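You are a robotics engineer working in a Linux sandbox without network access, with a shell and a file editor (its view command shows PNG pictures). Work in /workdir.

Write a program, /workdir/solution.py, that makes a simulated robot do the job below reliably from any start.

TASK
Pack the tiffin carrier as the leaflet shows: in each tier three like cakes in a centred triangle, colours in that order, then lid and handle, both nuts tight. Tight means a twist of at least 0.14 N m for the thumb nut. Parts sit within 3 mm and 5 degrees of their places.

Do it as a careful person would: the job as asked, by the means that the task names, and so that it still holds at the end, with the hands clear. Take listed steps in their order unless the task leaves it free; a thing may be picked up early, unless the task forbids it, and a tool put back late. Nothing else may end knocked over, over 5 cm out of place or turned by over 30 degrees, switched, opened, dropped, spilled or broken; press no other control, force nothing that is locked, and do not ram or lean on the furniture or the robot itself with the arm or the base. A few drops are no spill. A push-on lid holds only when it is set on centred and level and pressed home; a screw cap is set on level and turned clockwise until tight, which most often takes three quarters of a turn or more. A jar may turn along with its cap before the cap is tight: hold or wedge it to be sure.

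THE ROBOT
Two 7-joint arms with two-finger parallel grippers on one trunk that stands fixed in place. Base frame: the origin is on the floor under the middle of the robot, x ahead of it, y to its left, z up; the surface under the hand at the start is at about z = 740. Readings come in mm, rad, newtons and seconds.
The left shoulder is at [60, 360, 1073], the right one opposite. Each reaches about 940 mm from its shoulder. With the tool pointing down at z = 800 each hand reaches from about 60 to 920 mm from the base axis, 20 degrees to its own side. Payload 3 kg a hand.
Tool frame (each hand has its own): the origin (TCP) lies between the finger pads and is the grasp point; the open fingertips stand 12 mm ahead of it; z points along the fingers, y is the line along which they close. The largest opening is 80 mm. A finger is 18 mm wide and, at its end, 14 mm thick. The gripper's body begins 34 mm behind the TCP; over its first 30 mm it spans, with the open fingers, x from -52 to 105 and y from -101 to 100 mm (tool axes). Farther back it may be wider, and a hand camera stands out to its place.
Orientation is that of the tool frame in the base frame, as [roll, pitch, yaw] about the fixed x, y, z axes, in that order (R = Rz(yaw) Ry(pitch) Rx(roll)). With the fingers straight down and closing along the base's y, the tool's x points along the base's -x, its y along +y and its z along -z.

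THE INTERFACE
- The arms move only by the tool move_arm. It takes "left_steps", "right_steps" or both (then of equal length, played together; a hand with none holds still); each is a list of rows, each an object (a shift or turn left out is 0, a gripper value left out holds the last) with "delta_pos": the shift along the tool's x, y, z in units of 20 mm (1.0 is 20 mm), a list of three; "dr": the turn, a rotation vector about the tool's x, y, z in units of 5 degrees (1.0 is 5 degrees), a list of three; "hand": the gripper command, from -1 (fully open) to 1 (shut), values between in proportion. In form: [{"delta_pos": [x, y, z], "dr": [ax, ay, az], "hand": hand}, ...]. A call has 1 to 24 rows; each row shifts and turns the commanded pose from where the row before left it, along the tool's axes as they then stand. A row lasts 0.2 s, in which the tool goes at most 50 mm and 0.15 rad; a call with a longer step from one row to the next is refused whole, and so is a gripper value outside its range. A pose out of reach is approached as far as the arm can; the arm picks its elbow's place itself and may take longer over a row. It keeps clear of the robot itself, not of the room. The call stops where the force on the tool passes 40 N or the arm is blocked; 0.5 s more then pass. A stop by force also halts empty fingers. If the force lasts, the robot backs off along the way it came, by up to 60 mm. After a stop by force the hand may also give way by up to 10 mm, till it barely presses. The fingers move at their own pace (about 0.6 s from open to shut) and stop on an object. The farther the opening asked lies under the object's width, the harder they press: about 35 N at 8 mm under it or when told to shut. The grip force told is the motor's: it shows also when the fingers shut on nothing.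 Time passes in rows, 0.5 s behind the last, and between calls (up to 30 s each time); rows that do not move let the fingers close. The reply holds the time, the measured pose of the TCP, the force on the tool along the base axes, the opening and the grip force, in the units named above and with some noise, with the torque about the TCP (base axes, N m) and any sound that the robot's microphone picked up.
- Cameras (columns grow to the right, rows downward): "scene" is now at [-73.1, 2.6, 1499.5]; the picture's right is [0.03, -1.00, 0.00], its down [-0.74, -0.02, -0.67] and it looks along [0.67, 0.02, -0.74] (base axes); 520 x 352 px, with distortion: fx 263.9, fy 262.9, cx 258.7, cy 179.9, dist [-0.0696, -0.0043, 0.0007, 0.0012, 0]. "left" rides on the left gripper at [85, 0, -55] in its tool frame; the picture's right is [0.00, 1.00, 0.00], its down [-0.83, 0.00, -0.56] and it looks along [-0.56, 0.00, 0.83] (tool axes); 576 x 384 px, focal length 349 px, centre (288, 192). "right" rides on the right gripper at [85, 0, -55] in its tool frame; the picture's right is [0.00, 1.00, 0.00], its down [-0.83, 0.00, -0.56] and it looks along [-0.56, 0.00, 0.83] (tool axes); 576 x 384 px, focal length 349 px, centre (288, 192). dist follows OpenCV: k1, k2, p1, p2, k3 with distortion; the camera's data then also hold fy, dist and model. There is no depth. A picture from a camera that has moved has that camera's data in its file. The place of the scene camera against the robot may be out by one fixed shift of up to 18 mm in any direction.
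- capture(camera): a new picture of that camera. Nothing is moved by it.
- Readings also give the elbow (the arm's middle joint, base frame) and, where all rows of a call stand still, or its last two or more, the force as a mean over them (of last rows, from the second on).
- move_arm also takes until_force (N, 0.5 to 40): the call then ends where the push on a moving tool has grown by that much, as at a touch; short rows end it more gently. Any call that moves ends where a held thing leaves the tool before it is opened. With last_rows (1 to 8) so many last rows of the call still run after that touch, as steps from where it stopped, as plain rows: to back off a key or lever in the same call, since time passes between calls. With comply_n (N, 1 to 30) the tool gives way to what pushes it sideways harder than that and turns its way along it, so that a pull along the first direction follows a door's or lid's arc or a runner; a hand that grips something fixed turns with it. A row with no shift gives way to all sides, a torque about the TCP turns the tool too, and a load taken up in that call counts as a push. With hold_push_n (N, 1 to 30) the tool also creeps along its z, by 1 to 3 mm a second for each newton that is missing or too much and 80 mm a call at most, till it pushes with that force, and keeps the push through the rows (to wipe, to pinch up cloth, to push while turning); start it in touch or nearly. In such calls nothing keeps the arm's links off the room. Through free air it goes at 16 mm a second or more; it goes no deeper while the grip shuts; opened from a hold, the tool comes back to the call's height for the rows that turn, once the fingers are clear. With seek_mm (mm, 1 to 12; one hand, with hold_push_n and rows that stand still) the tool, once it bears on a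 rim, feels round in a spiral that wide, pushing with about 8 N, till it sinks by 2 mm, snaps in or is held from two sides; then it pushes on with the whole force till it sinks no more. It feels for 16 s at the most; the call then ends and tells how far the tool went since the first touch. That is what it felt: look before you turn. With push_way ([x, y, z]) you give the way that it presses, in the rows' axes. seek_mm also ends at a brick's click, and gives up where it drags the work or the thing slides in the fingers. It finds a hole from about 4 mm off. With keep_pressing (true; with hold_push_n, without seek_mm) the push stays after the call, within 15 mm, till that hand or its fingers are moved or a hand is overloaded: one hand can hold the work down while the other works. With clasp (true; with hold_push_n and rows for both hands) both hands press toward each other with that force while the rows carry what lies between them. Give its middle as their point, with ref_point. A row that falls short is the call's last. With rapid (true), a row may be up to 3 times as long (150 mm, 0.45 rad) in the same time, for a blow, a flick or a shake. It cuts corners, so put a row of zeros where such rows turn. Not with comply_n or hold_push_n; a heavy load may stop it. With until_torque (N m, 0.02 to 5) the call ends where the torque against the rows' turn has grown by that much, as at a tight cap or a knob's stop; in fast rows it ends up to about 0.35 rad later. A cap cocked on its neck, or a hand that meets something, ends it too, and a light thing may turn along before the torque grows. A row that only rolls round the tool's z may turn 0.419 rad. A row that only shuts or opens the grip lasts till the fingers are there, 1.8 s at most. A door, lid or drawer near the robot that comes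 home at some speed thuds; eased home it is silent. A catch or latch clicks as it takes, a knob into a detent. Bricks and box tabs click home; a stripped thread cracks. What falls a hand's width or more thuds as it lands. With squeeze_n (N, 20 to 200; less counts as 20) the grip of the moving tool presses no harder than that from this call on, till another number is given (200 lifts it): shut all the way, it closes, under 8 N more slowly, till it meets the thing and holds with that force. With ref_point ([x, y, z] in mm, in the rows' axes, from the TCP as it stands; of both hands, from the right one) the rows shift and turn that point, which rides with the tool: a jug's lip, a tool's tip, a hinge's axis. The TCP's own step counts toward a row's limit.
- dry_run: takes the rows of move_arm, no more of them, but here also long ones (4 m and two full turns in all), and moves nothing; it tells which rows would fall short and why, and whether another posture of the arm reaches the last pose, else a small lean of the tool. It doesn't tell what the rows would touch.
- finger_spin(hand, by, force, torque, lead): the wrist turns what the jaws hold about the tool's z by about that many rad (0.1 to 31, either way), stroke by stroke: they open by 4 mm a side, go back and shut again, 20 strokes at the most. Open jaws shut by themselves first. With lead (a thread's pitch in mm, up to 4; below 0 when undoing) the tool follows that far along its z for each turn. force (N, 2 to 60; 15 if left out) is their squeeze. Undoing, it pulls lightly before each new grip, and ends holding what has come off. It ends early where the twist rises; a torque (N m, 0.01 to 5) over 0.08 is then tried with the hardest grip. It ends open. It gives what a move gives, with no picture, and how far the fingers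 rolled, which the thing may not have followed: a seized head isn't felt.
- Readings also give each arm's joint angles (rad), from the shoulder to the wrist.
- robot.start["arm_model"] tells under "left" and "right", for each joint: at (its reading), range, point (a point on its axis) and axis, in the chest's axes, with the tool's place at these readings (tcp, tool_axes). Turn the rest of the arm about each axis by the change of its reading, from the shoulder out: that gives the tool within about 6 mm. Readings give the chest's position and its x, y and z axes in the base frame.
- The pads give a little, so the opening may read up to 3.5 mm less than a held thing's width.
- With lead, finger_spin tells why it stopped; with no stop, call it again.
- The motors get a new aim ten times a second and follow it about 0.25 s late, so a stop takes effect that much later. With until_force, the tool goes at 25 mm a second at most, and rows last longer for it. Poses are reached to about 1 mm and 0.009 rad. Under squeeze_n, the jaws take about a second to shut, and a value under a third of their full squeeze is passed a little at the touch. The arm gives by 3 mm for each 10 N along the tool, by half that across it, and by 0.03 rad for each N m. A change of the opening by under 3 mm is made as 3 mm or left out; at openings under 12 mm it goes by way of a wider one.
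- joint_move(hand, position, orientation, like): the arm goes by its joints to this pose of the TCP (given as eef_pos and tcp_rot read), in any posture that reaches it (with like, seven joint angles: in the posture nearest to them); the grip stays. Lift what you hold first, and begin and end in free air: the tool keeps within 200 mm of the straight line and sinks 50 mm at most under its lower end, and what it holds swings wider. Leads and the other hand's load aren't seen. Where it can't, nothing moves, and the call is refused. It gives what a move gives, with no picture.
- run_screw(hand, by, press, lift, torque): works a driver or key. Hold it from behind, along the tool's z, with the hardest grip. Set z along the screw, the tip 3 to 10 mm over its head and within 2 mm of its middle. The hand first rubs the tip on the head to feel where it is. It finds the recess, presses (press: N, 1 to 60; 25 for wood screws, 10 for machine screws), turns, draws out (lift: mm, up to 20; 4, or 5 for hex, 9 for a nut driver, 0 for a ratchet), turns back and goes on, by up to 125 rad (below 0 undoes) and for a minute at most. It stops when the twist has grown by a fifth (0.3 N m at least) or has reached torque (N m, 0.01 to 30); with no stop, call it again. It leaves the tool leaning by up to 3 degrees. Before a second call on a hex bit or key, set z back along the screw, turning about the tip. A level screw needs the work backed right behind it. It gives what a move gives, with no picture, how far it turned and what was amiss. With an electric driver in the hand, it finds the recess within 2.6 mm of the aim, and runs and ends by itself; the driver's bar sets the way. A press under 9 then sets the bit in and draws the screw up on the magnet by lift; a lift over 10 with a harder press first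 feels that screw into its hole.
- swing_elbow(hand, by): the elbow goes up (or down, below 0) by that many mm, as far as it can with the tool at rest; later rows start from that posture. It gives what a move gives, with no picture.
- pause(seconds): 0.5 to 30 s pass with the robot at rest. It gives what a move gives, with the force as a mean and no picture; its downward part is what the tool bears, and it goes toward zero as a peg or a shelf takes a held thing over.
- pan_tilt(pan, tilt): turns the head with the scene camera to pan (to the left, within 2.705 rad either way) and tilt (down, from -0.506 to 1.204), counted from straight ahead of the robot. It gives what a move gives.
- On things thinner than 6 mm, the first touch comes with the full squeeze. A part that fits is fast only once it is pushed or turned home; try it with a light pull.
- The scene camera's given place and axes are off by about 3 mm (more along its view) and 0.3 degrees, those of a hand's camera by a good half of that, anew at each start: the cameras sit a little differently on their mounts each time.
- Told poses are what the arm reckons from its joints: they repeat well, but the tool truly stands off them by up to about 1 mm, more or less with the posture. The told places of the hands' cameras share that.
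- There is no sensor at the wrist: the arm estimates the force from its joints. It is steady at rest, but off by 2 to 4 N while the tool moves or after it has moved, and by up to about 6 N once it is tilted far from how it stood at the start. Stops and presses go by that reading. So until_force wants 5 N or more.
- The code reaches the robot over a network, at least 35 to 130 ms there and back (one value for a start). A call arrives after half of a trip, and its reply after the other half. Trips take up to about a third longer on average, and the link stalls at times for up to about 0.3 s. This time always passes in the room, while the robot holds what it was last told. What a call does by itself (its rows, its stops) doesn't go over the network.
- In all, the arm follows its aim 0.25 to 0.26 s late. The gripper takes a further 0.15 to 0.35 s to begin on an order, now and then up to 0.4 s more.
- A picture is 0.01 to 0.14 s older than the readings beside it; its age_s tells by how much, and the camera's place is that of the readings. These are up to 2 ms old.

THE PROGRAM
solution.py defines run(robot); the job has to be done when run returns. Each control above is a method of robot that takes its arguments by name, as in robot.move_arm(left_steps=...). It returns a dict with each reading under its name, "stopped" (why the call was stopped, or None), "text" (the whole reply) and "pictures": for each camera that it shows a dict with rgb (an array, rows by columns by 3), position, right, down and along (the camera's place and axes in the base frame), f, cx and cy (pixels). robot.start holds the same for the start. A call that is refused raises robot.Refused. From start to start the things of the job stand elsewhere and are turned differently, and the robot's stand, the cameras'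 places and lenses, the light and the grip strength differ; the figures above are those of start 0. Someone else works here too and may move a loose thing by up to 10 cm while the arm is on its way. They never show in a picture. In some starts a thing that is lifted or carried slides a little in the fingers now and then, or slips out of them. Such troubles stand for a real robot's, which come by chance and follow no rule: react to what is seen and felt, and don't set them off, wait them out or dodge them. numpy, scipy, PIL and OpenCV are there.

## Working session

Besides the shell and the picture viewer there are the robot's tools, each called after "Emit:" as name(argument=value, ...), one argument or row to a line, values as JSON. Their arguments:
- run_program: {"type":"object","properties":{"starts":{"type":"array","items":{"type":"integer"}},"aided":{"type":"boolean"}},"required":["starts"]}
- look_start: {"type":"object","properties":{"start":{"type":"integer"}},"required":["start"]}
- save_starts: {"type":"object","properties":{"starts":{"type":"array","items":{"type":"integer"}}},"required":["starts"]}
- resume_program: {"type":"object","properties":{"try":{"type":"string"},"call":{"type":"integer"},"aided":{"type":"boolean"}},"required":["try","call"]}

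Start 0 reads:
time: 0.0
left_eef_pos: [482.4, 319.9, 1051.6]
left_tcp_rot: [-3.141, 0.0, 3.141]
left_contact_force: [0.0, 0.0, 0.0]
left_moment: [0.0, 0.0, 0.0]
left_finger_gap: 79.9
left_grip_force: 0.0
left_joint angles: [0.045, -0.351, 0.047, 2.496, 0.019, 0.997, 0.08]
left_elbow: [29.1, 357.9, 1397.9]
right_eef_pos: [601.3, -200.2, 1058.5]
right_tcp_rot: [3.141, 0.002, -3.14]
right_contact_force: [0.0, 0.0, 0.0]
right_moment: [0.0, 0.0, 0.0]
right_finger_gap: 79.9
right_grip_force: 0.0
right_joint angles: [0.202, 0.061, 0.087, 2.028, -0.007, 1.052, 0.291]
right_elbow: [158.1, -333.0, 1382.9]
chest position: [0.0, 0.0, 1073.0]
chest axes: [[1.0, 0.0004, 0.0], [-0.0004, 1.0, 0.0], [0.0, 0.0, 1.0]]
head pan, tilt: [0.03, 0.838]
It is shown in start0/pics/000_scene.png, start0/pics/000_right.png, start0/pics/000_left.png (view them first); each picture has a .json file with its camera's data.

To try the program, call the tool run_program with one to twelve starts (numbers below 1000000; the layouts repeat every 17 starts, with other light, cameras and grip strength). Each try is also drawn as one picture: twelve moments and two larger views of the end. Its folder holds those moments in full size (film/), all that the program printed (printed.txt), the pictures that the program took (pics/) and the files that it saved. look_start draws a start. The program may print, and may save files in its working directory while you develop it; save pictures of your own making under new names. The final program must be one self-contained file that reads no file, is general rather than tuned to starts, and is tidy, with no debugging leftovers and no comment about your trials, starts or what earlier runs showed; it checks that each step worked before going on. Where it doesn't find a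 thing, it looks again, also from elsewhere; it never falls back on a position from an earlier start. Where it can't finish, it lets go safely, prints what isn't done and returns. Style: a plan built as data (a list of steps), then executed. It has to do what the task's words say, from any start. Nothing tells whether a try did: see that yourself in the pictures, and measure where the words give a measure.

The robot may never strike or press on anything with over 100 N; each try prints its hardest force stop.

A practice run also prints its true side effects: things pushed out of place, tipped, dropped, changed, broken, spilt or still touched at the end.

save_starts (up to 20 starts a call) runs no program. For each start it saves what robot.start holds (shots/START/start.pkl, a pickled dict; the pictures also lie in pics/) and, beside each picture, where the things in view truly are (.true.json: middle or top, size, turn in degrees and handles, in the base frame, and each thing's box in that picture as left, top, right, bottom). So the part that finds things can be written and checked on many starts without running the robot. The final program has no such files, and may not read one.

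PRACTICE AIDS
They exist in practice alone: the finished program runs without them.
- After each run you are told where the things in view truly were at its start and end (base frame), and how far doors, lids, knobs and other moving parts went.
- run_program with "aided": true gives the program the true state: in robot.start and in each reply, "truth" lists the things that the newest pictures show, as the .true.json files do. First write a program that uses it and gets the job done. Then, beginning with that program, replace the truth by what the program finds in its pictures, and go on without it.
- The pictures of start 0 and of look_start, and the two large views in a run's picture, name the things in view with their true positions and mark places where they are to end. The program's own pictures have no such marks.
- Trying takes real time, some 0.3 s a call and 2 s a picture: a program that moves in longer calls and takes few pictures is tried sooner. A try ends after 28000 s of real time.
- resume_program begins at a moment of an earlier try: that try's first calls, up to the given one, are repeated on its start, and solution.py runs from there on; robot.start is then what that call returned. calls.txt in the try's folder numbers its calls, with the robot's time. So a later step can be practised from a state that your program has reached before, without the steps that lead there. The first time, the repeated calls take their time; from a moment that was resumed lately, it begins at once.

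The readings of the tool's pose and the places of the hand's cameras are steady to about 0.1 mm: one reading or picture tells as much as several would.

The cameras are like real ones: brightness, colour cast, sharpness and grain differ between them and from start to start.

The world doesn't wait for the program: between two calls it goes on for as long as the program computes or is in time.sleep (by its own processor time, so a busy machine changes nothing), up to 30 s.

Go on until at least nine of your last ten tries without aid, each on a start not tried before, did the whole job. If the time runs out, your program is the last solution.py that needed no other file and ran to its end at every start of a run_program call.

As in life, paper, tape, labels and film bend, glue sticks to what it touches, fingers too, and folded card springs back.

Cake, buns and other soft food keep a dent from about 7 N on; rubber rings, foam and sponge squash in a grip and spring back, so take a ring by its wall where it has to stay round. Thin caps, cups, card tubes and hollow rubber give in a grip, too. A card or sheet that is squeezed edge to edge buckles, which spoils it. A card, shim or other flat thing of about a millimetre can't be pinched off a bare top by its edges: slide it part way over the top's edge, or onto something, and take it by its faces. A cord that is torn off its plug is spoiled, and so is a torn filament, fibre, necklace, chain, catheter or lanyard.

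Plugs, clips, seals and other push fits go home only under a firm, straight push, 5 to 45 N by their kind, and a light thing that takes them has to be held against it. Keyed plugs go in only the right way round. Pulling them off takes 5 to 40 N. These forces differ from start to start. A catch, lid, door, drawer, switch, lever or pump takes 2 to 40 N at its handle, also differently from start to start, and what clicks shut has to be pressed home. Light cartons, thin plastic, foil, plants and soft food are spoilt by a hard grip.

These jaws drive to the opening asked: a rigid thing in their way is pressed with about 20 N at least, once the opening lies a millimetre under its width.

```bash
cd /workdir; ls -laR . | head -60; cat start0/pics/*.json; nproc; free -g; python3 -V
```

```text
.:
total 16
drwxr-xr-x  4 agent agent 4096 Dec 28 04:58 .
drwxr-xr-x 22 root  root  4096 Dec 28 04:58 ..
drwxr-xr-x  2 agent agent 4096 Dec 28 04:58 pics
drwxr-xr-x  3 agent agent 4096 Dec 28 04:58 start0

./pics:
total 8
drwxr-xr-x 2 agent agent 4096 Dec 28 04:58 .
drwxr-xr-x 4 agent agent 4096 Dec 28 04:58 ..

./start0:
total 12
drwxr-xr-x 3 agent agent 4096 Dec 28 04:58 .
drwxr-xr-x 4 agent agent 4096 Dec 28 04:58 ..
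drwxr-xr-x 2 agent agent 4096 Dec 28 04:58 pics

./start0/pics:
total 916
drwxr-xr-x 2 agent agent   4096 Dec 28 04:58 .
drwxr-xr-x 3 agent agent   4096 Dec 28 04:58 ..
-rw-r--r-- 1 agent agent    195 Jan  1  1970 000_left.json
-rw-r--r-- 1 agent agent 346757 Jan  1  1970 000_left.png
-rw-r--r-- 1 agent agent    195 Jan  1  1970 000_right.json
-rw-r--r-- 1 agent agent 288203 Jan  1  1970 000_right.png
-rw-r--r-- 1 agent agent    272 Jan  1  1970 000_scene.json
-rw-r--r-- 1 agent agent 275735 Jan  1  1970 000_scene.png
{"position": [396.7, 320.5, 1106.4], "right": [0.0009, 1.0, -0.0004], "down": [0.8274, -0.0005, 0.5617], "along": [0.5617, -0.0008, -0.8274], "f": 348.6, "cx": 288.0, "cy": 192.0, "age_s": 0.023}{"position": [515.9, -200.5, 1113.2], "right": [0.0006, 1.0, 0.0001], "down": [0.8264, -0.0005, 0.5631], "along": [0.5631, -0.0002, -0.8264], "f": 348.6, "cx": 288.0, "cy": 192.0, "age_s": 0.039}{"position": [-73.1, 2.6, 1499.5], "right": [0.0302, -0.9995, 0.0], "down": [-0.7425, -0.0224, -0.6694], "along": [0.6691, 0.0202, -0.7429], "f": 263.9, "cx": 258.7, "cy": 179.9, "fy": 262.9, "dist": [-0.0696, -0.0043, 0.0007, 0.0012, 0], "model": "radial", "age_s": 0.03}2
               total        used        free      shared  buff/cache   available
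Mem:               3           0           3           0           0           3
Swap:              0           0           0
Python 3.13.15
```

View /workdir/start0/pics/000_scene.png

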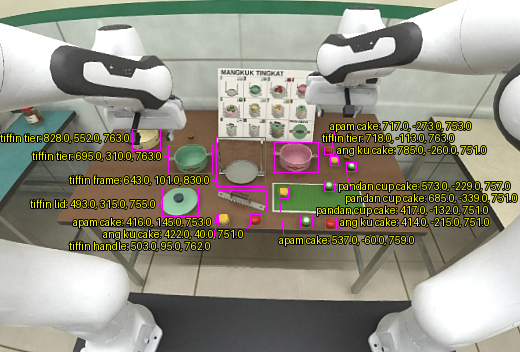

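View /workdir/start0/pics/000_right.png

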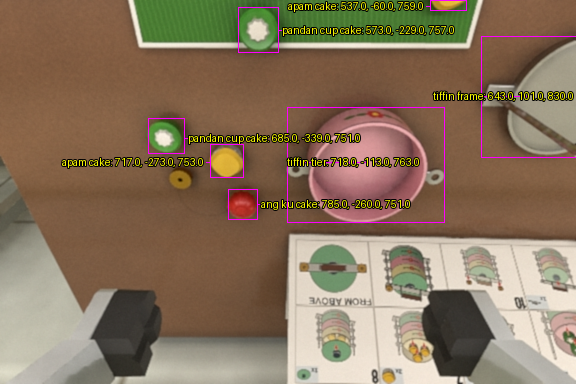

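View /workdir/start0/pics/000_left.png

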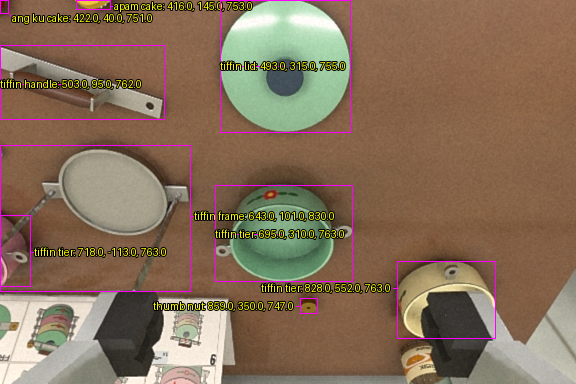

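Emit:
save_starts(
  starts=[0,1,2,3,4,5,6,7,8,9,10,11,12,13,14,15,16],
)

```text
shots/0: start.pkl, pics/000_scene.true.json, pics/000_right.true.json, pics/000_left.true.json
shots/1: start.pkl, pics/000_scene.true.json, pics/000_right.true.json, pics/000_left.true.json
shots/2: start.pkl, pics/000_scene.true.json, pics/000_right.true.json, pics/000_left.true.json
shots/3: start.pkl, pics/000_scene.true.json, pics/000_right.true.json, pics/000_left.true.json
shots/4: start.pkl, pics/000_scene.true.json, pics/000_right.true.json, pics/000_left.true.json
shots/5: start.pkl, pics/000_scene.true.json, pics/000_right.true.json, pics/000_left.true.json
shots/6: start.pkl, pics/000_scene.true.json, pics/000_right.true.json, pics/000_left.true.json
shots/7: start.pkl, pics/000_scene.true.json, pics/000_right.true.json, pics/000_left.true.json
shots/8: start.pkl, pics/000_scene.true.json, pics/000_right.true.json, pics/000_left.true.json
shots/9: start.pkl, pics/000_scene.true.json, pics/000_right.true.json, pics/000_left.true.json
shots/10: start.pkl, pics/000_scene.true.json, pics/000_right.true.json, pics/000_left.true.json
shots/11: start.pkl, pics/000_scene.true.json, pics/000_right.true.json, pics/000_left.true.json
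shots/12: start.pkl, pics/000_scene.true.json, pics/000_right.true.json, pics/000_left.true.json
shots/13: start.pkl, pics/000_scene.true.json, pics/000_right.true.json, pics/000_left.true.json
shots/14: start.pkl, pics/000_scene.true.json, pics/000_right.true.json, pics/000_left.true.json
shots/15: start.pkl, pics/000_scene.true.json, pics/000_right.true.json, pics/000_left.true.json
shots/16: start.pkl, pics/000_scene.true.json, pics/000_right.true.json, pics/000_left.true.json
```

Emit:
look_start(
  start=1,
)

```text
time: 0.0
left_eef_pos: [547.5, 201.8, 1090.8]
left_tcp_rot: [-3.141, -0.002, -3.14]
left_contact_force: [0.0, 0.0, 0.0]
left_moment: [0.0, 0.0, 0.0]
left_finger_gap: 79.9
left_grip_force: 0.1
left_joint angles: [0.197, -0.119, 0.112, 2.154, 0.014, 1.107, 0.304]
left_elbow: [100.8, 342.0, 1395.8]
right_eef_pos: [458.8, -235.3, 1009.0]
right_tcp_rot: [3.141, 0.0, -3.14]
right_contact_force: [0.0, 0.0, 0.0]
right_moment: [0.0, 0.0, 0.0]
right_finger_gap: 79.9
right_grip_force: 0.0
right_joint angles: [0.162, -0.312, 0.138, 2.576, 0.056, 0.876, 0.258]
right_elbow: [38.9, -351.8, 1398.9]
chest position: [-0.0, 0.1, 1073.1]
chest axes: [[1.0, 0.0004, 0.0], [-0.0004, 1.0, 0.0], [0.0, 0.0, 1.0]]
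head pan, tilt: [-0.065, 0.822]
pictures: runs/002_start1/pics/000_scene.png, runs/002_start1/pics/000_right.png, runs/002_start1/pics/000_left.png
```

```bash
cd /workdir; cat shots/0/pics/000_scene.true.json; echo; cat shots/0/pics/000_left.true.json; echo; python3 -c "
import pickle
s=pickle.load(open('shots/0/start.pkl','rb'))
for k,v in s.items():
    if k=='pictures':
        for c,p in v.items(): print(c,{kk:(vv if kk!='rgb' else vv.shape) for kk,vv in p.items()})
    else: print(k,v)
"; pip list 2>/dev/null
```

```text
{"time_s": 0.0, "things": [{"name": "tiffin frame", "centre": [643.0, 101.0, 830.0], "size": [180.0, 130.0, 180.0], "yaw": -92.0, "tilt": 0, "foot_top_z": [740.0, 920.0], "box": [216, 137, 265, 186]}, {"name": "tiffin tier", "centre": [695.0, 310.0, 763.0], "size": [178.0, 129.0, 47.0], "yaw": -78.0, "tilt": 0, "foot_top_z": [740.0, 787.0], "box": [168, 145, 212, 173]}, {"name": "ang ku cake", "centre": [422.0, 40.0, 751.0], "size": [37.0, 37.0, 22.0], "yaw": -162.0, "tilt": 0, "foot_top_z": [740.0, 762.0], "box": [250, 214, 261, 225]}, {"name": "ang ku cake", "centre": [785.0, -260.0, 751.0], "size": [37.0, 37.0, 22.0], "yaw": -114.0, "tilt": 0, "foot_top_z": [740.0, 762.0], "box": [324, 147, 333, 154]}, {"name": "ang ku cake", "centre": [414.0, -215.0, 751.0], "size": [37.0, 37.0, 22.0], "yaw": -58.0, "tilt": 0, "foot_top_z": [740.0, 762.0], "box": [325, 217, 336, 229]}, {"name": "tiffin tier", "centre": [718.0, -113.0, 763.0], "size": [178.0, 129.0, 47.0], "yaw": -94.0, "tilt": 0, "foot_top_z": [740.0, 787.0], "box": [274, 142, 318, 172]}, {"name": "pandan cup cake", "centre": [573.0, -229.0, 757.0], "size": [37.0, 37.0, 23.0], "yaw": -112.0, "tilt": 0, "foot_top_z": [746.0, 769.0], "box": [324, 181, 334, 191]}, {"name": "pandan cup cake", "centre":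 [417.0, -132.0, 751.0], "size": [37.0, 37.0, 23.0], "yaw": 4.0, "tilt": 0, "foot_top_z": [740.0, 763.0], "box": [300, 215, 312, 227]}, {"name": "pandan cup cake", "centre": [685.0, -339.0, 751.0], "size": [37.0, 37.0, 23.0], "yaw": 87.0, "tilt": 0, "foot_top_z": [740.0, 763.0], "box": [346, 162, 356, 171]}, {"name": "tiffin tier", "centre": [828.0, 552.0, 763.0], "size": [178.0, 129.0, 47.0], "yaw": -171.0, "tilt": 0, "foot_top_z": [740.0, 787.0], "box": [132, 129, 160, 150]}, {"name": "apam cake", "centre": [416.0, 145.0, 753.0], "size": [37.0, 37.0, 26.0], "yaw": 149.0, "tilt": 0, "foot_top_z": [740.0, 766.0], "box": [218, 213, 229, 225]}, {"name": "apam cake", "centre": [717.0, -273.0, 753.0], "size": [37.0, 37.0, 26.0], "yaw": 84.0, "tilt": 0, "foot_top_z": [740.0, 766.0], "box": [330, 156, 338, 165]}, {"name": "apam cake", "centre": [537.0, -60.0, 759.0], "size": [37.0, 37.0, 26.0], "yaw": -111.0, "tilt": 0, "foot_top_z": [746.0, 772.0], "box": [279, 187, 288, 198]}, {"name": "tiffin lid", "centre": [493.0, 315.0, 755.0], "size": [130.0, 130.0, 30.0], "yaw": -117.0, "tilt": 0, "foot_top_z": [740.0, 770.0], "box": [162, 187, 198, 216]}, {"name": "tiffin handle", "centre": [503.0, 95.0, 762.0], "size": [182.0, 22.0, 44.0], "yaw": -110.0, "tilt": 0, "foot_top_z": [740.0, 784.0], "box": [217, 190, 266, 211]}, {"name": "thumb nut", "centre": [859.0, 350.0, 747.0], "size": [27.0, 25.0, 14.0], "yaw": 42.0, "tilt": 0, "foot_top_z": [740.0, 754.0]}]}
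{"time_s": 0.0, "things": [{"name": "tiffin frame", "centre": [643.0, 101.0, 830.0], "size": [180.0, 130.0, 180.0], "yaw": -92.0, "tilt": 0, "foot_top_z": [740.0, 920.0], "box": [0, 145, 190, 291]}, {"name": "tiffin tier", "centre": [695.0, 310.0, 763.0], "size": [178.0, 129.0, 47.0], "yaw": -78.0, "tilt": 0, "foot_top_z": [740.0, 787.0], "box": [215, 185, 352, 281]}, {"name": "ang ku cake", "centre": [422.0, 40.0, 751.0], "size": [37.0, 37.0, 22.0], "yaw": -162.0, "tilt": 0, "foot_top_z": [740.0, 762.0], "box": [0, 0, 8, 13]}, {"name": "ang ku cake", "centre": [785.0, -260.0, 751.0], "size": [37.0, 37.0, 22.0], "yaw": -114.0, "tilt": 0, "foot_top_z": [740.0, 762.0]}, {"name": "ang ku cake", "centre": [414.0, -215.0, 751.0], "size": [37.0, 37.0, 22.0], "yaw": -58.0, "tilt": 0, "foot_top_z": [740.0, 762.0]}, {"name": "tiffin tier", "centre": [718.0, -113.0, 763.0], "size": [178.0, 129.0, 47.0], "yaw": -94.0, "tilt": 0, "foot_top_z": [740.0, 787.0], "box": [0, 215, 30, 286]}, {"name": "pandan cup cake", "centre": [573.0, -229.0, 757.0], "size": [37.0, 37.0, 23.0], "yaw": -112.0, "tilt": 0, "foot_top_z": [746.0, 769.0]}, {"name": "pandan cup cake", "centre": [417.0, -132.0, 751.0], "size": [37.0, 37.0, 23.0], "yaw": 4.0, "tilt": 0, "foot_top_z": [740.0, 763.0]}, {"name": "pandan cup cake", "centre": [685.0, -339.0, 751.0], "size": [37.0, 37.0, 23.0], "yaw": 87.0, "tilt": 0, "foot_top_z": [740.0, 763.0]}, {"name": "tiffin tier", "centre": [828.0, 552.0, 763.0], "size": [178.0, 129.0, 47.0], "yaw": -171.0, "tilt": 0, "foot_top_z": [740.0, 787.0], "box": [397, 261, 495, 338]}, {"name": "apam cake", "centre": [416.0, 145.0, 753.0], "size": [37.0, 37.0, 26.0], "yaw": 149.0, "tilt": 0, "foot_top_z": [740.0, 766.0], "box": [76, 0, 110, 9]}, {"name": "apam cake", "centre": [717.0,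 -273.0, 753.0], "size": [37.0, 37.0, 26.0], "yaw": 84.0, "tilt": 0, "foot_top_z": [740.0, 766.0]}, {"name": "apam cake", "centre": [537.0, -60.0, 759.0], "size": [37.0, 37.0, 26.0], "yaw": -111.0, "tilt": 0, "foot_top_z": [746.0, 772.0]}, {"name": "tiffin lid", "centre": [493.0, 315.0, 755.0], "size": [130.0, 130.0, 30.0], "yaw": -117.0, "tilt": 0, "foot_top_z": [740.0, 770.0], "box": [220, 0, 350, 132]}, {"name": "tiffin handle", "centre": [503.0, 95.0, 762.0], "size": [182.0, 22.0, 44.0], "yaw": -110.0, "tilt": 0, "foot_top_z": [740.0, 784.0], "box": [0, 45, 164, 119]}, {"name": "thumb nut", "centre": [859.0, 350.0, 747.0], "size": [27.0, 25.0, 14.0], "yaw": 42.0, "tilt": 0, "foot_top_z": [740.0, 754.0], "box": [300, 298, 317, 313]}]}
stopped None
text time: 0.0
left_eef_pos: [482.4, 319.9, 1051.6]
left_tcp_rot: [-3.141, 0.0, 3.141]
left_contact_force: [0.0, 0.0, 0.0]
left_moment: [0.0, 0.0, 0.0]
left_finger_gap: 79.9
left_grip_force: 0.0
left_joint angles: [0.045, -0.351, 0.047, 2.496, 0.019, 0.997, 0.08]
left_elbow: [29.1, 357.9, 1397.9]
right_eef_pos: [601.3, -200.2, 1058.5]
right_tcp_rot: [3.141, 0.002, -3.14]
right_contact_force: [0.0, 0.0, 0.0]
right_moment: [0.0, 0.0, 0.0]
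right_finger_gap: 79.9
right_grip_force: 0.0
right_joint angles: [0.202, 0.061, 0.087, 2.028, -0.007, 1.052, 0.291]
right_elbow: [158.1, -333.0, 1382.9]
chest position: [0.0, 0.0, 1073.0]
chest axes: [[1.0, 0.0004, 0.0], [-0.0004, 1.0, 0.0], [0.0, 0.0, 1.0]]
head pan, tilt: [0.03, 0.838]
time 0.0
left_eef_pos [482.4, 319.9, 1051.6]
left_tcp_rot [-3.141, 0.0, 3.141]
left_contact_force [0.0, 0.0, 0.0]
left_moment [0.0, 0.0, 0.0]
left_finger_gap 79.9
left_grip_force 0.0
left_joint angles [0.045, -0.351, 0.047, 2.496, 0.019, 0.997, 0.08]
left_elbow [29.1, 357.9, 1397.9]
right_eef_pos [601.3, -200.2, 1058.5]
right_tcp_rot [3.141, 0.002, -3.14]
right_contact_force [0.0, 0.0, 0.0]
right_moment [0.0, 0.0, 0.0]
right_finger_gap 79.9
right_grip_force 0.0
right_joint angles [0.202, 0.061, 0.087, 2.028, -0.007, 1.052, 0.291]
right_elbow [158.1, -333.0, 1382.9]
chest position [0.0, 0.0, 1073.0]
chest axes [[1.0, 0.0004, 0.0], [-0.0004, 1.0, 0.0], [0.0, 0.0, 1.0]]
head pan, tilt [0.03, 0.838]
scene {'position': array([ -73.1,    2.6, 1499.5]), 'right': array([ 0.0302, -0.9995,  0.    ]), 'down': array([-0.7425, -0.0224, -0.6694]), 'along': array([ 0.6691,  0.0202, -0.7429]), 'f': 263.9, 'cx': 258.7, 'cy': 179.9, 'fy': 262.9, 'dist': array([-0.0696, -0.0043,  0.0007,  0.0012,  0.    ]), 'model': 'radial', 'age_s': 0.03, 'rgb': (352, 520, 3)}
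right {'position': array([ 515.9, -200.5, 1113.2]), 'right': array([6.e-04, 1.e+00, 1.e-04]), 'down': array([ 8.264e-01, -5.000e-04,  5.631e-01]), 'along': array([ 5.631e-01, -2.000e-04, -8.264e-01]), 'f': 348.6, 'cx': 288.0, 'cy': 192.0, 'age_s': 0.039, 'rgb': (384, 576, 3)}
left {'position': array([ 396.7,  320.5, 1106.4]), 'right': array([ 9.e-04,  1.e+00, -4.e-04]), 'down': array([ 8.274e-01, -5.000e-04,  5.617e-01]), 'along': array([ 5.617e-01, -8.000e-04, -8.274e-01]), 'f': 348.6, 'cx': 288.0, 'cy': 192.0, 'age_s': 0.023, 'rgb': (384, 576, 3)}
arm_model {'left': {'at': [0.04555, -0.35046, 0.0473, 2.49565, 0.01937, 0.99641, 0.07976], 'range': [[-2.86234, 2.86234], [-1.72788, 1.72788], [-2.86234, 2.86234], [0.10472, 3.03687], [-2.86234, 2.86234], [-0.57596, 3.12414], [-3.64774, 2.07694]], 'point': [[60.0, 360.0, 0.0], [60.0, 360.0, 0.0], [-48.4, 364.9, 296.8], [28.8, 357.5, 325.1], [394.6, 326.7, 185.6], [394.6, 326.7, 185.6], [482.3, 319.8, 78.5]], 'axis': [[0.0, 0.0, -1.0], [0.0456, 0.999, 0.0], [0.3429, -0.0156, -0.9392], [0.09, 0.9958, 0.0163], [-0.8367, 0.0667, 0.5437], [0.0795, 0.9968, 0.0], [0.0003, 0.0, 1.0]], 'slides': [False, False, False, False, False, False, False], 'tcp': [482.3, 319.8, -21.5], 'tool_axes': [[-1.0, -0.0003, 0.0003], [-0.0003, 1.0, 0.0], [-0.0003, 0.0, -1.0]]}, 'right': {'at': [0.20176, 0.06074, 0.08657, 2.02737, -0.00628, 1.05208, 0.29077], 'range': [[-2.86234, 2.86234], [-1.72788, 1.72788], [-2.86234, 2.86234], [0.10472, 3.03687], [-2.86234, 2.86234], [-0.57596, 3.12414], [-3.64774, 2.07694]], 'point': [[60.0, -360.0, 0.0], [60.0, -360.0, 0.0], [78.8, -356.2, 315.4], [157.7, -332.7, 310.4], [516.7, -225.6, 192.3], [516.7, -225.6, 192.3], [601.1, -200.3, 85.4]], 'axis': [[0.0, 0.0, 1.0], [-0.2005, 0.9797, 0.0], [0.0595, 0.0122, 0.9982],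 [-0.2843, 0.9587, 0.0053], [0.8326, 0.2496, -0.4944], [-0.2873, 0.9579, -0.0002], [0.0016, 0.0003, -1.0]], 'slides': [False, False, False, False, False, False, False], 'tcp': [601.3, -200.3, -14.6], 'tool_axes': [[-1.0, -0.0007, -0.0016], [-0.0007, 1.0, 0.0003], [0.0016, 0.0003, -1.0]]}}
```

```bash
cd /workdir; mkdir -p tmp; python3 -c "
import cv2,numpy as np
ims=[]
for i in range(17):
    im=cv2.imread(f'shots/{i}/pics/000_scene.png')
    c=im[50:260,60:460]
    c=cv2.resize(c,None,fx=2,fy=2,interpolation=cv2.INTER_CUBIC)
    cv2.putText(c,str(i),(5,25),0,1,(0,0,255),2)
    ims.append(c)
ims.append(ims[0]*0)
for k in range(3):
    g=np.vstack([np.hstack(ims[k*6+2*r:k*6+2*r+2]) for r in range(3)])
    cv2.imwrite(f'tmp/sc{k}.png',g)
"
```

```text
(no output)
```

View /workdir/tmp/sc0.png

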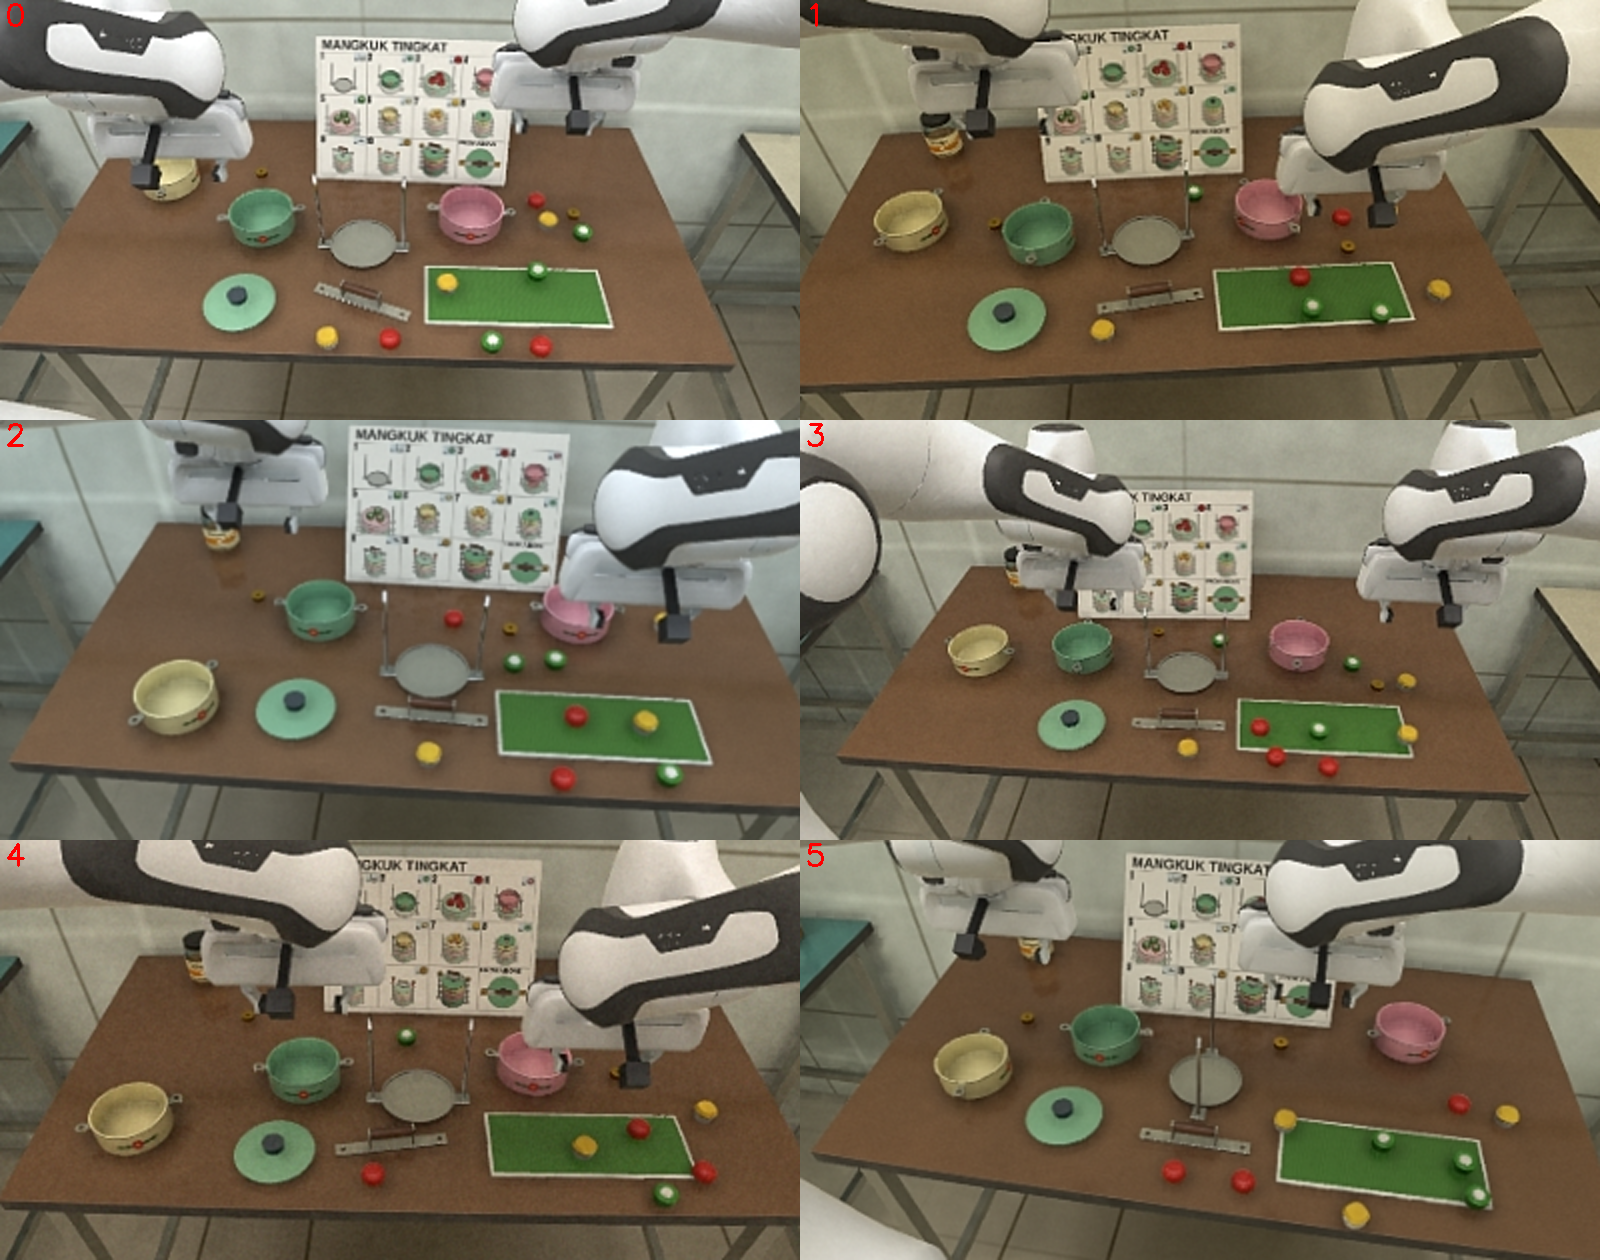

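View /workdir/tmp/sc1.png

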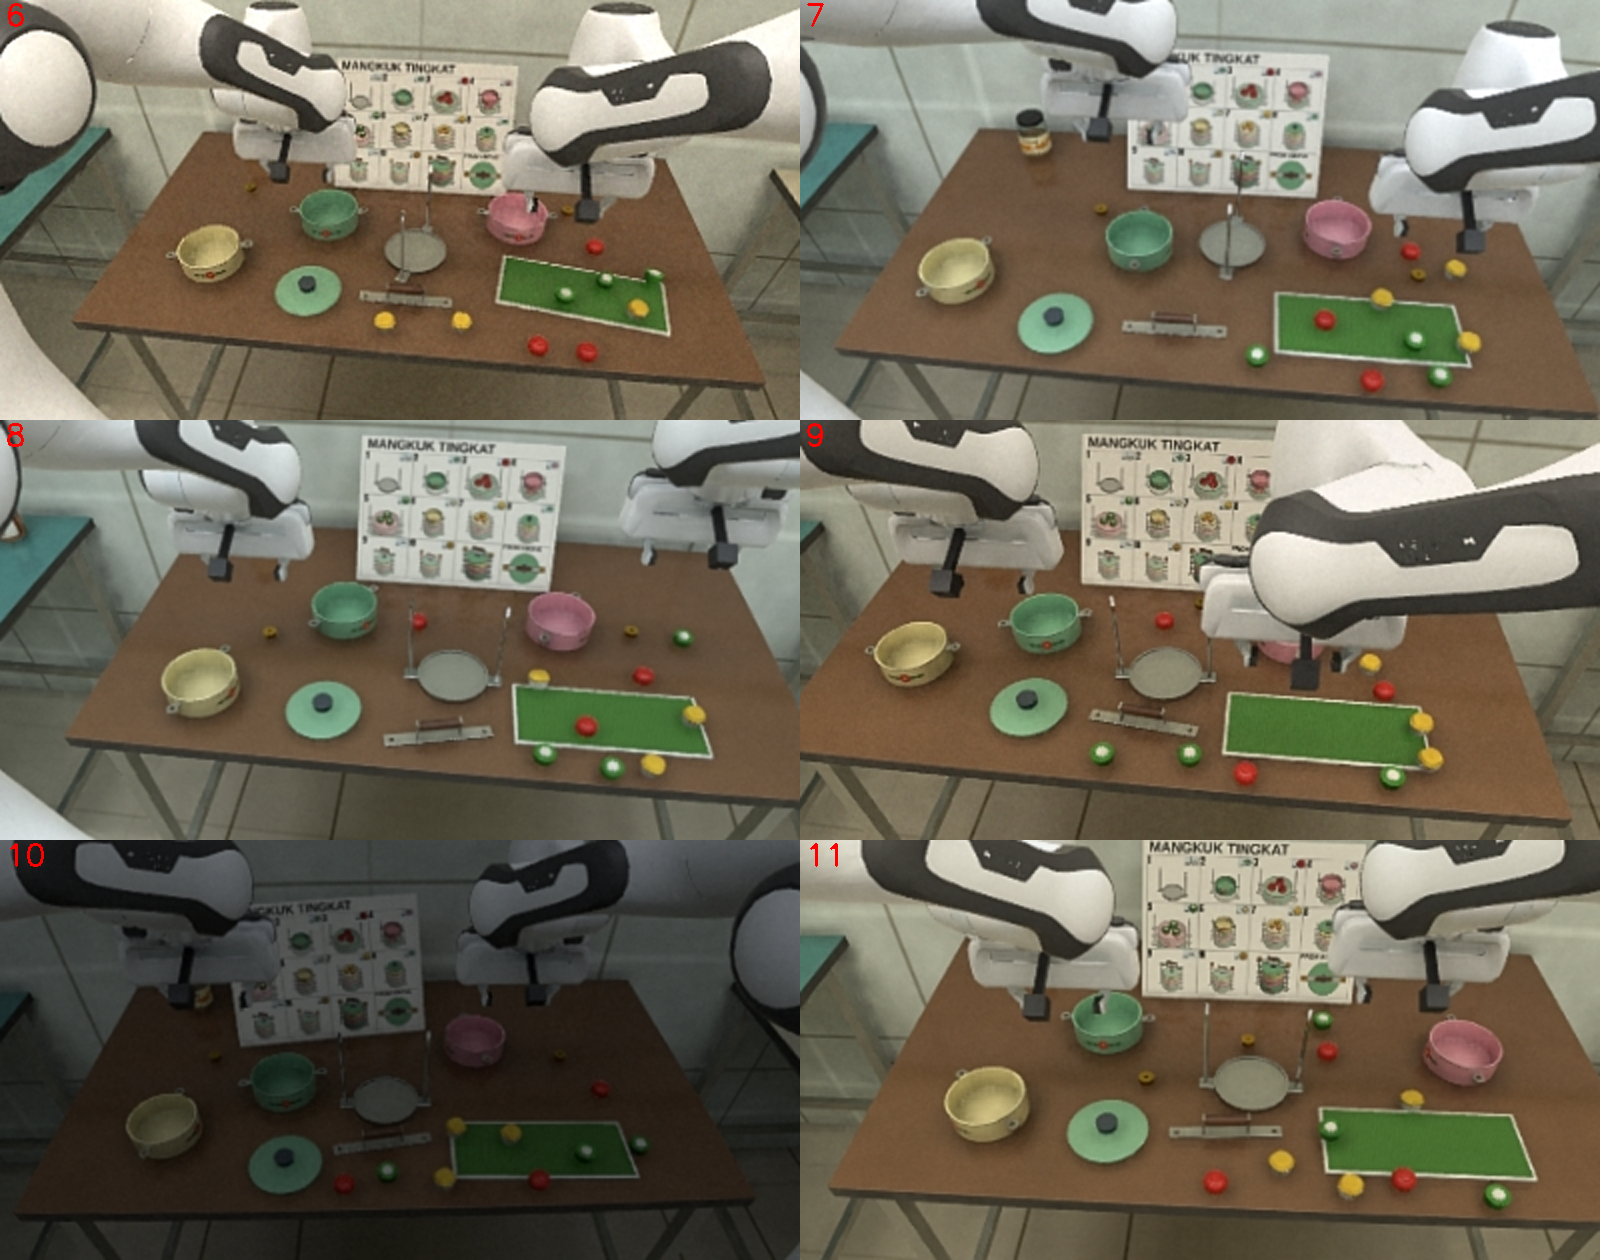

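View /workdir/tmp/sc2.png

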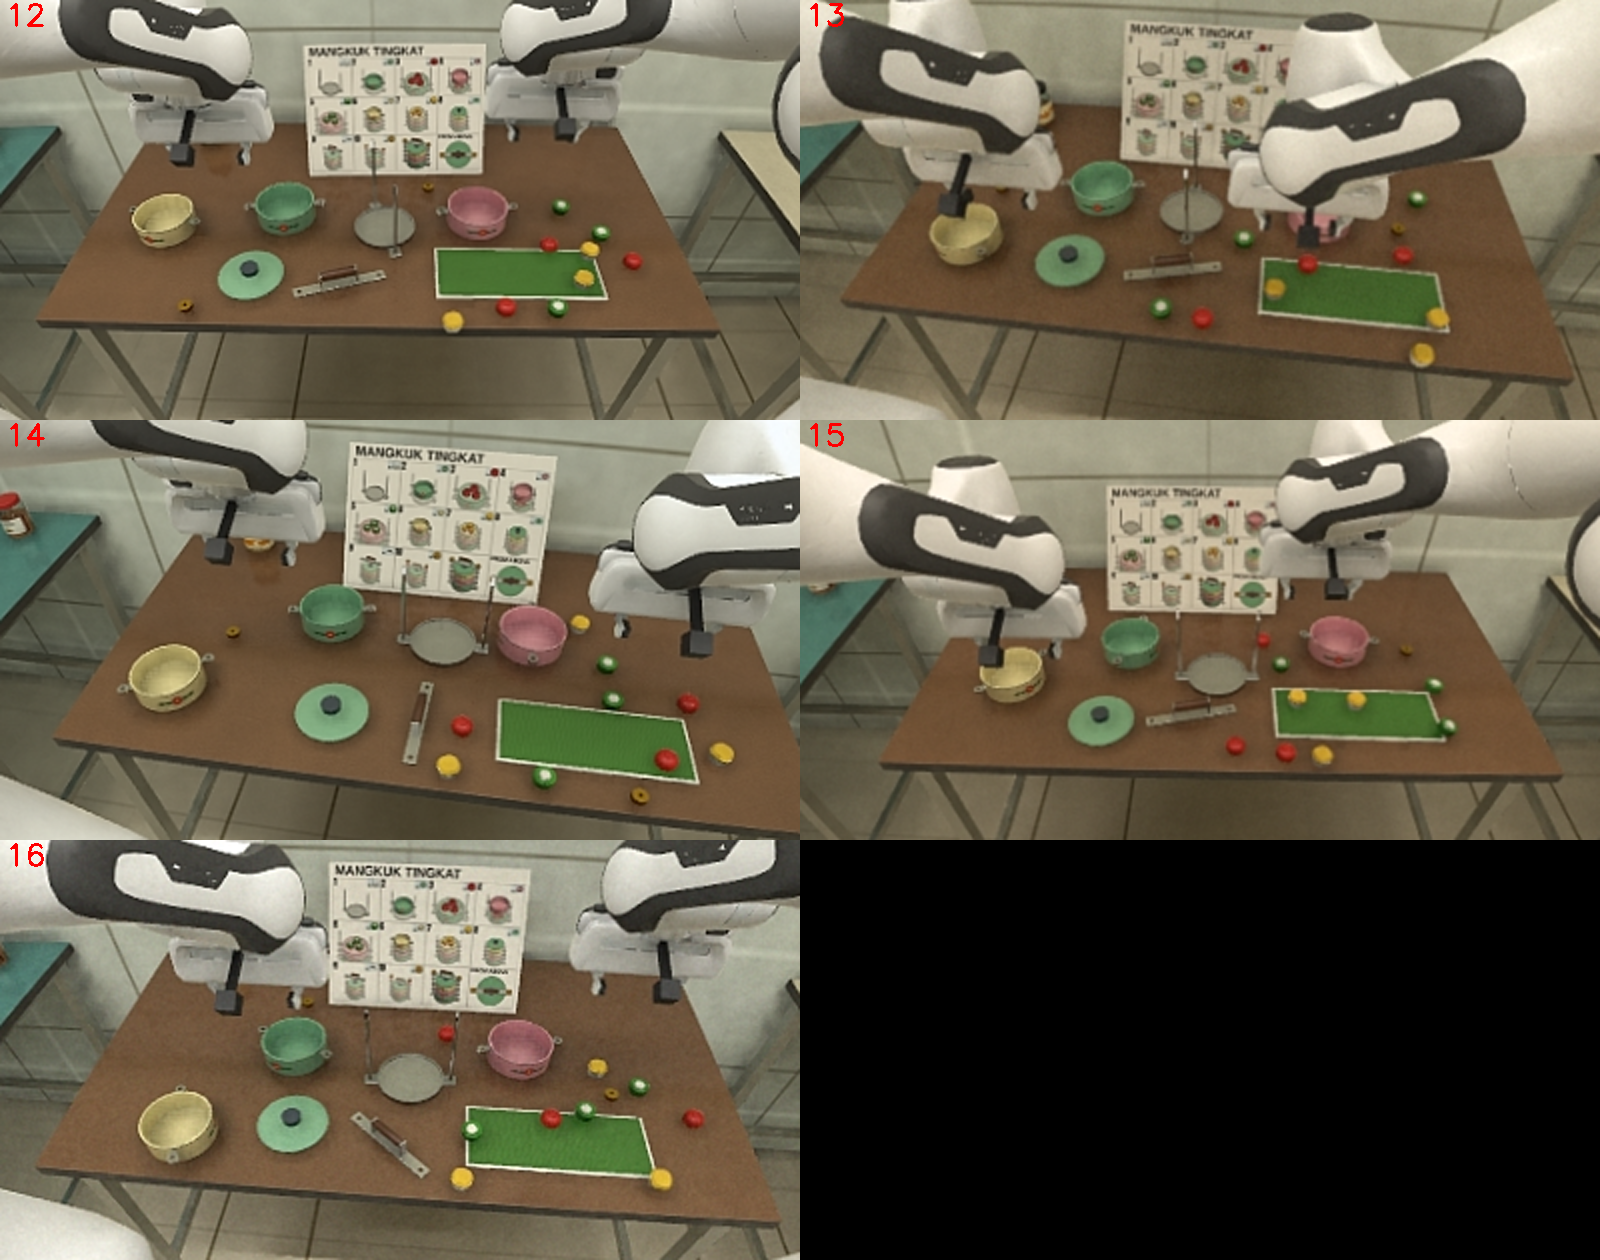

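```bash
cd /workdir; python3 -c "
import json
for i in range(17):
    seen={}
    for c in ['scene','left','right']:
        for t in json.load(open(f'shots/{i}/pics/000_{c}.true.json'))['things']:
            seen[(t['name'],tuple(t['centre']))]=t
    print('---',i)
    out={}
    for k,t in seen.items():
        out.setdefault(t['name'],[]).append('(%d,%d,%d|%d%s)'%(*t['centre'],t['yaw'],' t%d'%t['tilt'] if t['tilt'] else ''))
    print('; '.join(k.replace('tiffin ','')+' '+' '.join(v) for k,v in out.items()))
"; ls runs/002_start1/ runs/002_start1/pics
```

```text
--- 0
frame (643,101,830|-92); tier (695,310,763|-78) (718,-113,763|-94) (828,552,763|-171); ang ku cake (422,40,751|-162) (785,-260,751|-114) (414,-215,751|-58); pandan cup cake (573,-229,757|-112) (417,-132,751|4) (685,-339,751|87); apam cake (416,145,753|149) (717,-273,753|84) (537,-60,759|-111); lid (493,315,755|-117); handle (503,95,762|-110); thumb nut (859,350,747|42)
--- 1
frame (671,48,830|-77); tier (686,250,763|178) (726,-187,763|30) (739,509,763|-29); ang ku cake (559,-221,757|-50) (836,-362,751|-113) (713,-333,751|-42); pandan cup cake (485,-227,757|-2) (798,-46,751|-70) (467,-339,757|141); apam cake (462,119,753|110) (512,-457,753|128) (719,-426,753|-77); lid (502,284,755|-81); handle (528,42,762|-82); thumb nut (735,348,747|106)
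--- 2
frame (677,-11,830|-90); tier (809,202,763|-93) (835,-278,763|91) (573,405,763|-34); ang ku cake (820,-49,751|128) (586,-247,757|162) (466,-213,751|-148); pandan cup cake (715,-227,751|158) (704,-154,751|-8) (479,-372,751|136); apam cake (494,-12,753|30) (832,-447,753|44) (574,-354,759|-90); lid (579,209,755|-80); handle (579,-13,762|-93); thumb nut (863,337,747|151)
--- 3
frame (761,92,830|-88); tier (811,326,763|4) (850,-154,763|-7) (788,557,763|-101); ang ku cake (525,-186,751|-134) (540,-92,754|90 t10) (609,-64,757|110); pandan cup cake (809,-271,751|151) (872,22,751|-144) (603,-175,757|-107); apam cake (601,-343,759|25) (547,71,753|-128) (757,-377,753|-94); lid (600,304,755|-79); handle (616,95,762|-88); thumb nut (898,168,747|61)
--- 4
frame (676,-7,830|-89); tier (722,197,763|-84) (750,-215,763|-98) (597,471,763|117); ang ku cake (503,63,751|6) (603,-373,757|85) (514,-457,755|28 t15); pandan cup cake (833,15,751|0) (469,-381,751|-46); apam cake (891,-299,753|83) (556,-272,759|-90) (646,-501,753|156); lid (548,224,755|78); handle (569,36,762|-80); thumb nut (895,335,747|43) (742,-370,747|-26)
--- 5
frame (653,120,830|180); tier (726,321,763|-86) (829,-245,763|-66) (606,537,763|-172); ang ku cake (668,-325,751|134) (448,138,751|-92) (447,30,751|-4); pandan cup cake (530,-311,757|79) (466,-322,757|115) (554,-185,757|33); apam cake (648,-403,753|129) (410,-139,753|-100) (571,-26,759|-141); lid (534,345,755|-70); handle (517,118,762|-91); thumb nut (766,498,747|-115)
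--- 6
frame (697,47,830|-15); tier (778,249,763|-85) (811,-171,763|91) (627,471,763|109); ang ku cake (472,-281,751|85) (477,-194,751|-178) (753,-340,751|-171); pandan cup cake (598,-254,757|-48) (646,-341,757|156) (670,-444,756|-56 t21); apam cake (512,-54,753|126) (498,87,753|56) (574,-389,759|-99); lid (566,250,755|-69); handle (565,55,762|-90); thumb nut (877,469,747|-176)
--- 7
frame (708,16,830|-5); tier (683,197,763|-177) (756,-192,763|175) (569,528,763|-27); ang ku cake (529,-157,757|79) (723,-341,751|35) (417,-227,751|75); pandan cup cake (431,-337,751|-153) (443,-39,751|-3) (496,-307,757|-69); apam cake (582,-262,759|-163) (676,-418,753|179) (498,-399,759|-59); lid (482,315,755|-171); handle (491,105,762|92); thumb nut (784,300,747|82)
--- 8
frame (649,-11,830|-92); tier (793,213,763|140) (806,-217,763|152) (568,436,763|164); ang ku cake (793,65,751|78) (548,-241,757|91) (685,-365,751|-42); pandan cup cake (483,-166,751|-155) (466,-272,751|-78) (798,-464,751|105); apam cake (585,-430,759|-123) (648,-166,758|143 t20) (477,-339,753|-78); lid (546,211,755|-102); handle (509,8,762|102); thumb nut (728,354,747|43)
--- 9
frame (673,144,830|-88); tier (769,387,763|-73) (790,-78,763|-169) (662,607,763|99); ang ku cake (817,166,751|42) (472,-9,751|99) (669,-240,751|-160); pandan cup cake (482,216,751|-25) (495,80,751|-129) (483,-231,751|157); apam cake (590,-289,759|-54) (518,-292,759|-109) (729,-221,753|-81); lid (573,365,755|-86); handle (559,165,762|-96); thumb nut (876,101,747|21)
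--- 10
frame (690,0,830|-90); tier (732,205,763|-79) (853,-197,763|11) (617,417,763|172); ang ku cake (488,74,751|17) (483,-264,755|113 t14) (711,-441,751|69); pandan cup cake (508,-1,751|67) (556,-468,751|6) (536,-358,757|92); apam cake (604,-130,759|-117) (585,-231,759|79) (491,-100,753|76); lid (537,181,755|-87); handle (582,7,762|-81); thumb nut (836,373,747|163)
--- 11
frame (639,-57,830|-91); tier (768,210,763|90) (723,-439,763|3) (553,379,763|48); ang ku cake (445,-286,755|-8 t12) (430,-2,751|-1) (728,-198,751|82); pandan cup cake (809,-195,751|70) (533,-182,757|5) (420,-422,751|118); apam cake (467,-101,753|-95) (605,-327,756|150 t13) (429,-203,753|108); lid (523,175,755|-94); handle (531,-15,762|-86); thumb nut (640,125,747|-40)
--- 12
frame (752,35,830|-162); tier (792,254,763|-85) (783,-165,763|-84) (750,513,763|-104); ang ku cake (658,-476,751|-21) (534,-199,751|-67) (699,-309,755|-39 t15); pandan cup cake (822,-359,751|-72) (530,-294,751|-82) (736,-428,751|-30); apam cake (494,-97,753|147) (596,-357,759|-159) (675,-387,759|5); lid (610,297,755|-88); handle (591,118,762|-73); thumb nut (524,404,747|-82)
--- 13
frame (750,130,830|-179); tier (781,323,763|-86) (761,-131,763|-98) (612,556,763|-134); ang ku cake (483,74,751|177) (627,-106,757|-165) (679,-290,751|-52); pandan cup cake (679,17,751|-172) (490,148,751|47) (846,-340,751|103); apam cake (554,-46,759|-139) (450,-292,753|45) (523,-326,759|-106); lid (586,341,755|33); handle (586,143,762|-75); thumb nut (773,552,747|-30)
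--- 14
frame (721,43,830|89); tier (755,272,763|-81) (748,-128,763|180) (536,531,763|128); ang ku cake (492,-349,757|-92) (629,-413,751|-25) (518,-10,751|36); pandan cup cake (702,-272,751|-6) (611,-273,751|146) (431,-146,751|72); apam cake (428,7,753|-111) (517,-445,753|-88) (810,-229,753|100); lid (518,220,755|21); handle (522,65,762|-3); thumb nut (685,463,747|73)
--- 15
frame (740,0,830|-90); tier (823,195,763|165) (838,-274,763|-98) (713,437,763|-42); ang ku cake (860,-105,751|153) (544,-36,751|-144) (529,-129,751|-88); pandan cup cake (772,-140,751|100) (590,-449,756|-21 t21) (708,-458,754|-119 t12); apam cake (661,-163,759|-55) (518,-194,753|67) (657,-282,759|88); lid (604,230,755|-91); handle (624,51,762|-77); thumb nut (874,340,747|-157)
--- 16
frame (602,39,830|-86); tier (655,278,763|-113) (685,-176,763|104) (435,445,763|15); ang ku cake (737,-30,751|-54) (518,-226,757|19) (545,-499,751|-48); pandan cup cake (537,-290,757|164) (612,-407,751|73) (474,-79,757|119); apam cake (398,-397,757|41 t16) (376,-63,753|-58) (656,-332,753|41); lid (474,246,755|-88); handle (445,67,762|50); thumb nut (813,286,747|-99)
runs/002_start1/:
pics

runs/002_start1/pics:
000_left.json
000_left.png
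000_right.json
000_right.png
000_scene.json
000_scene.png
```

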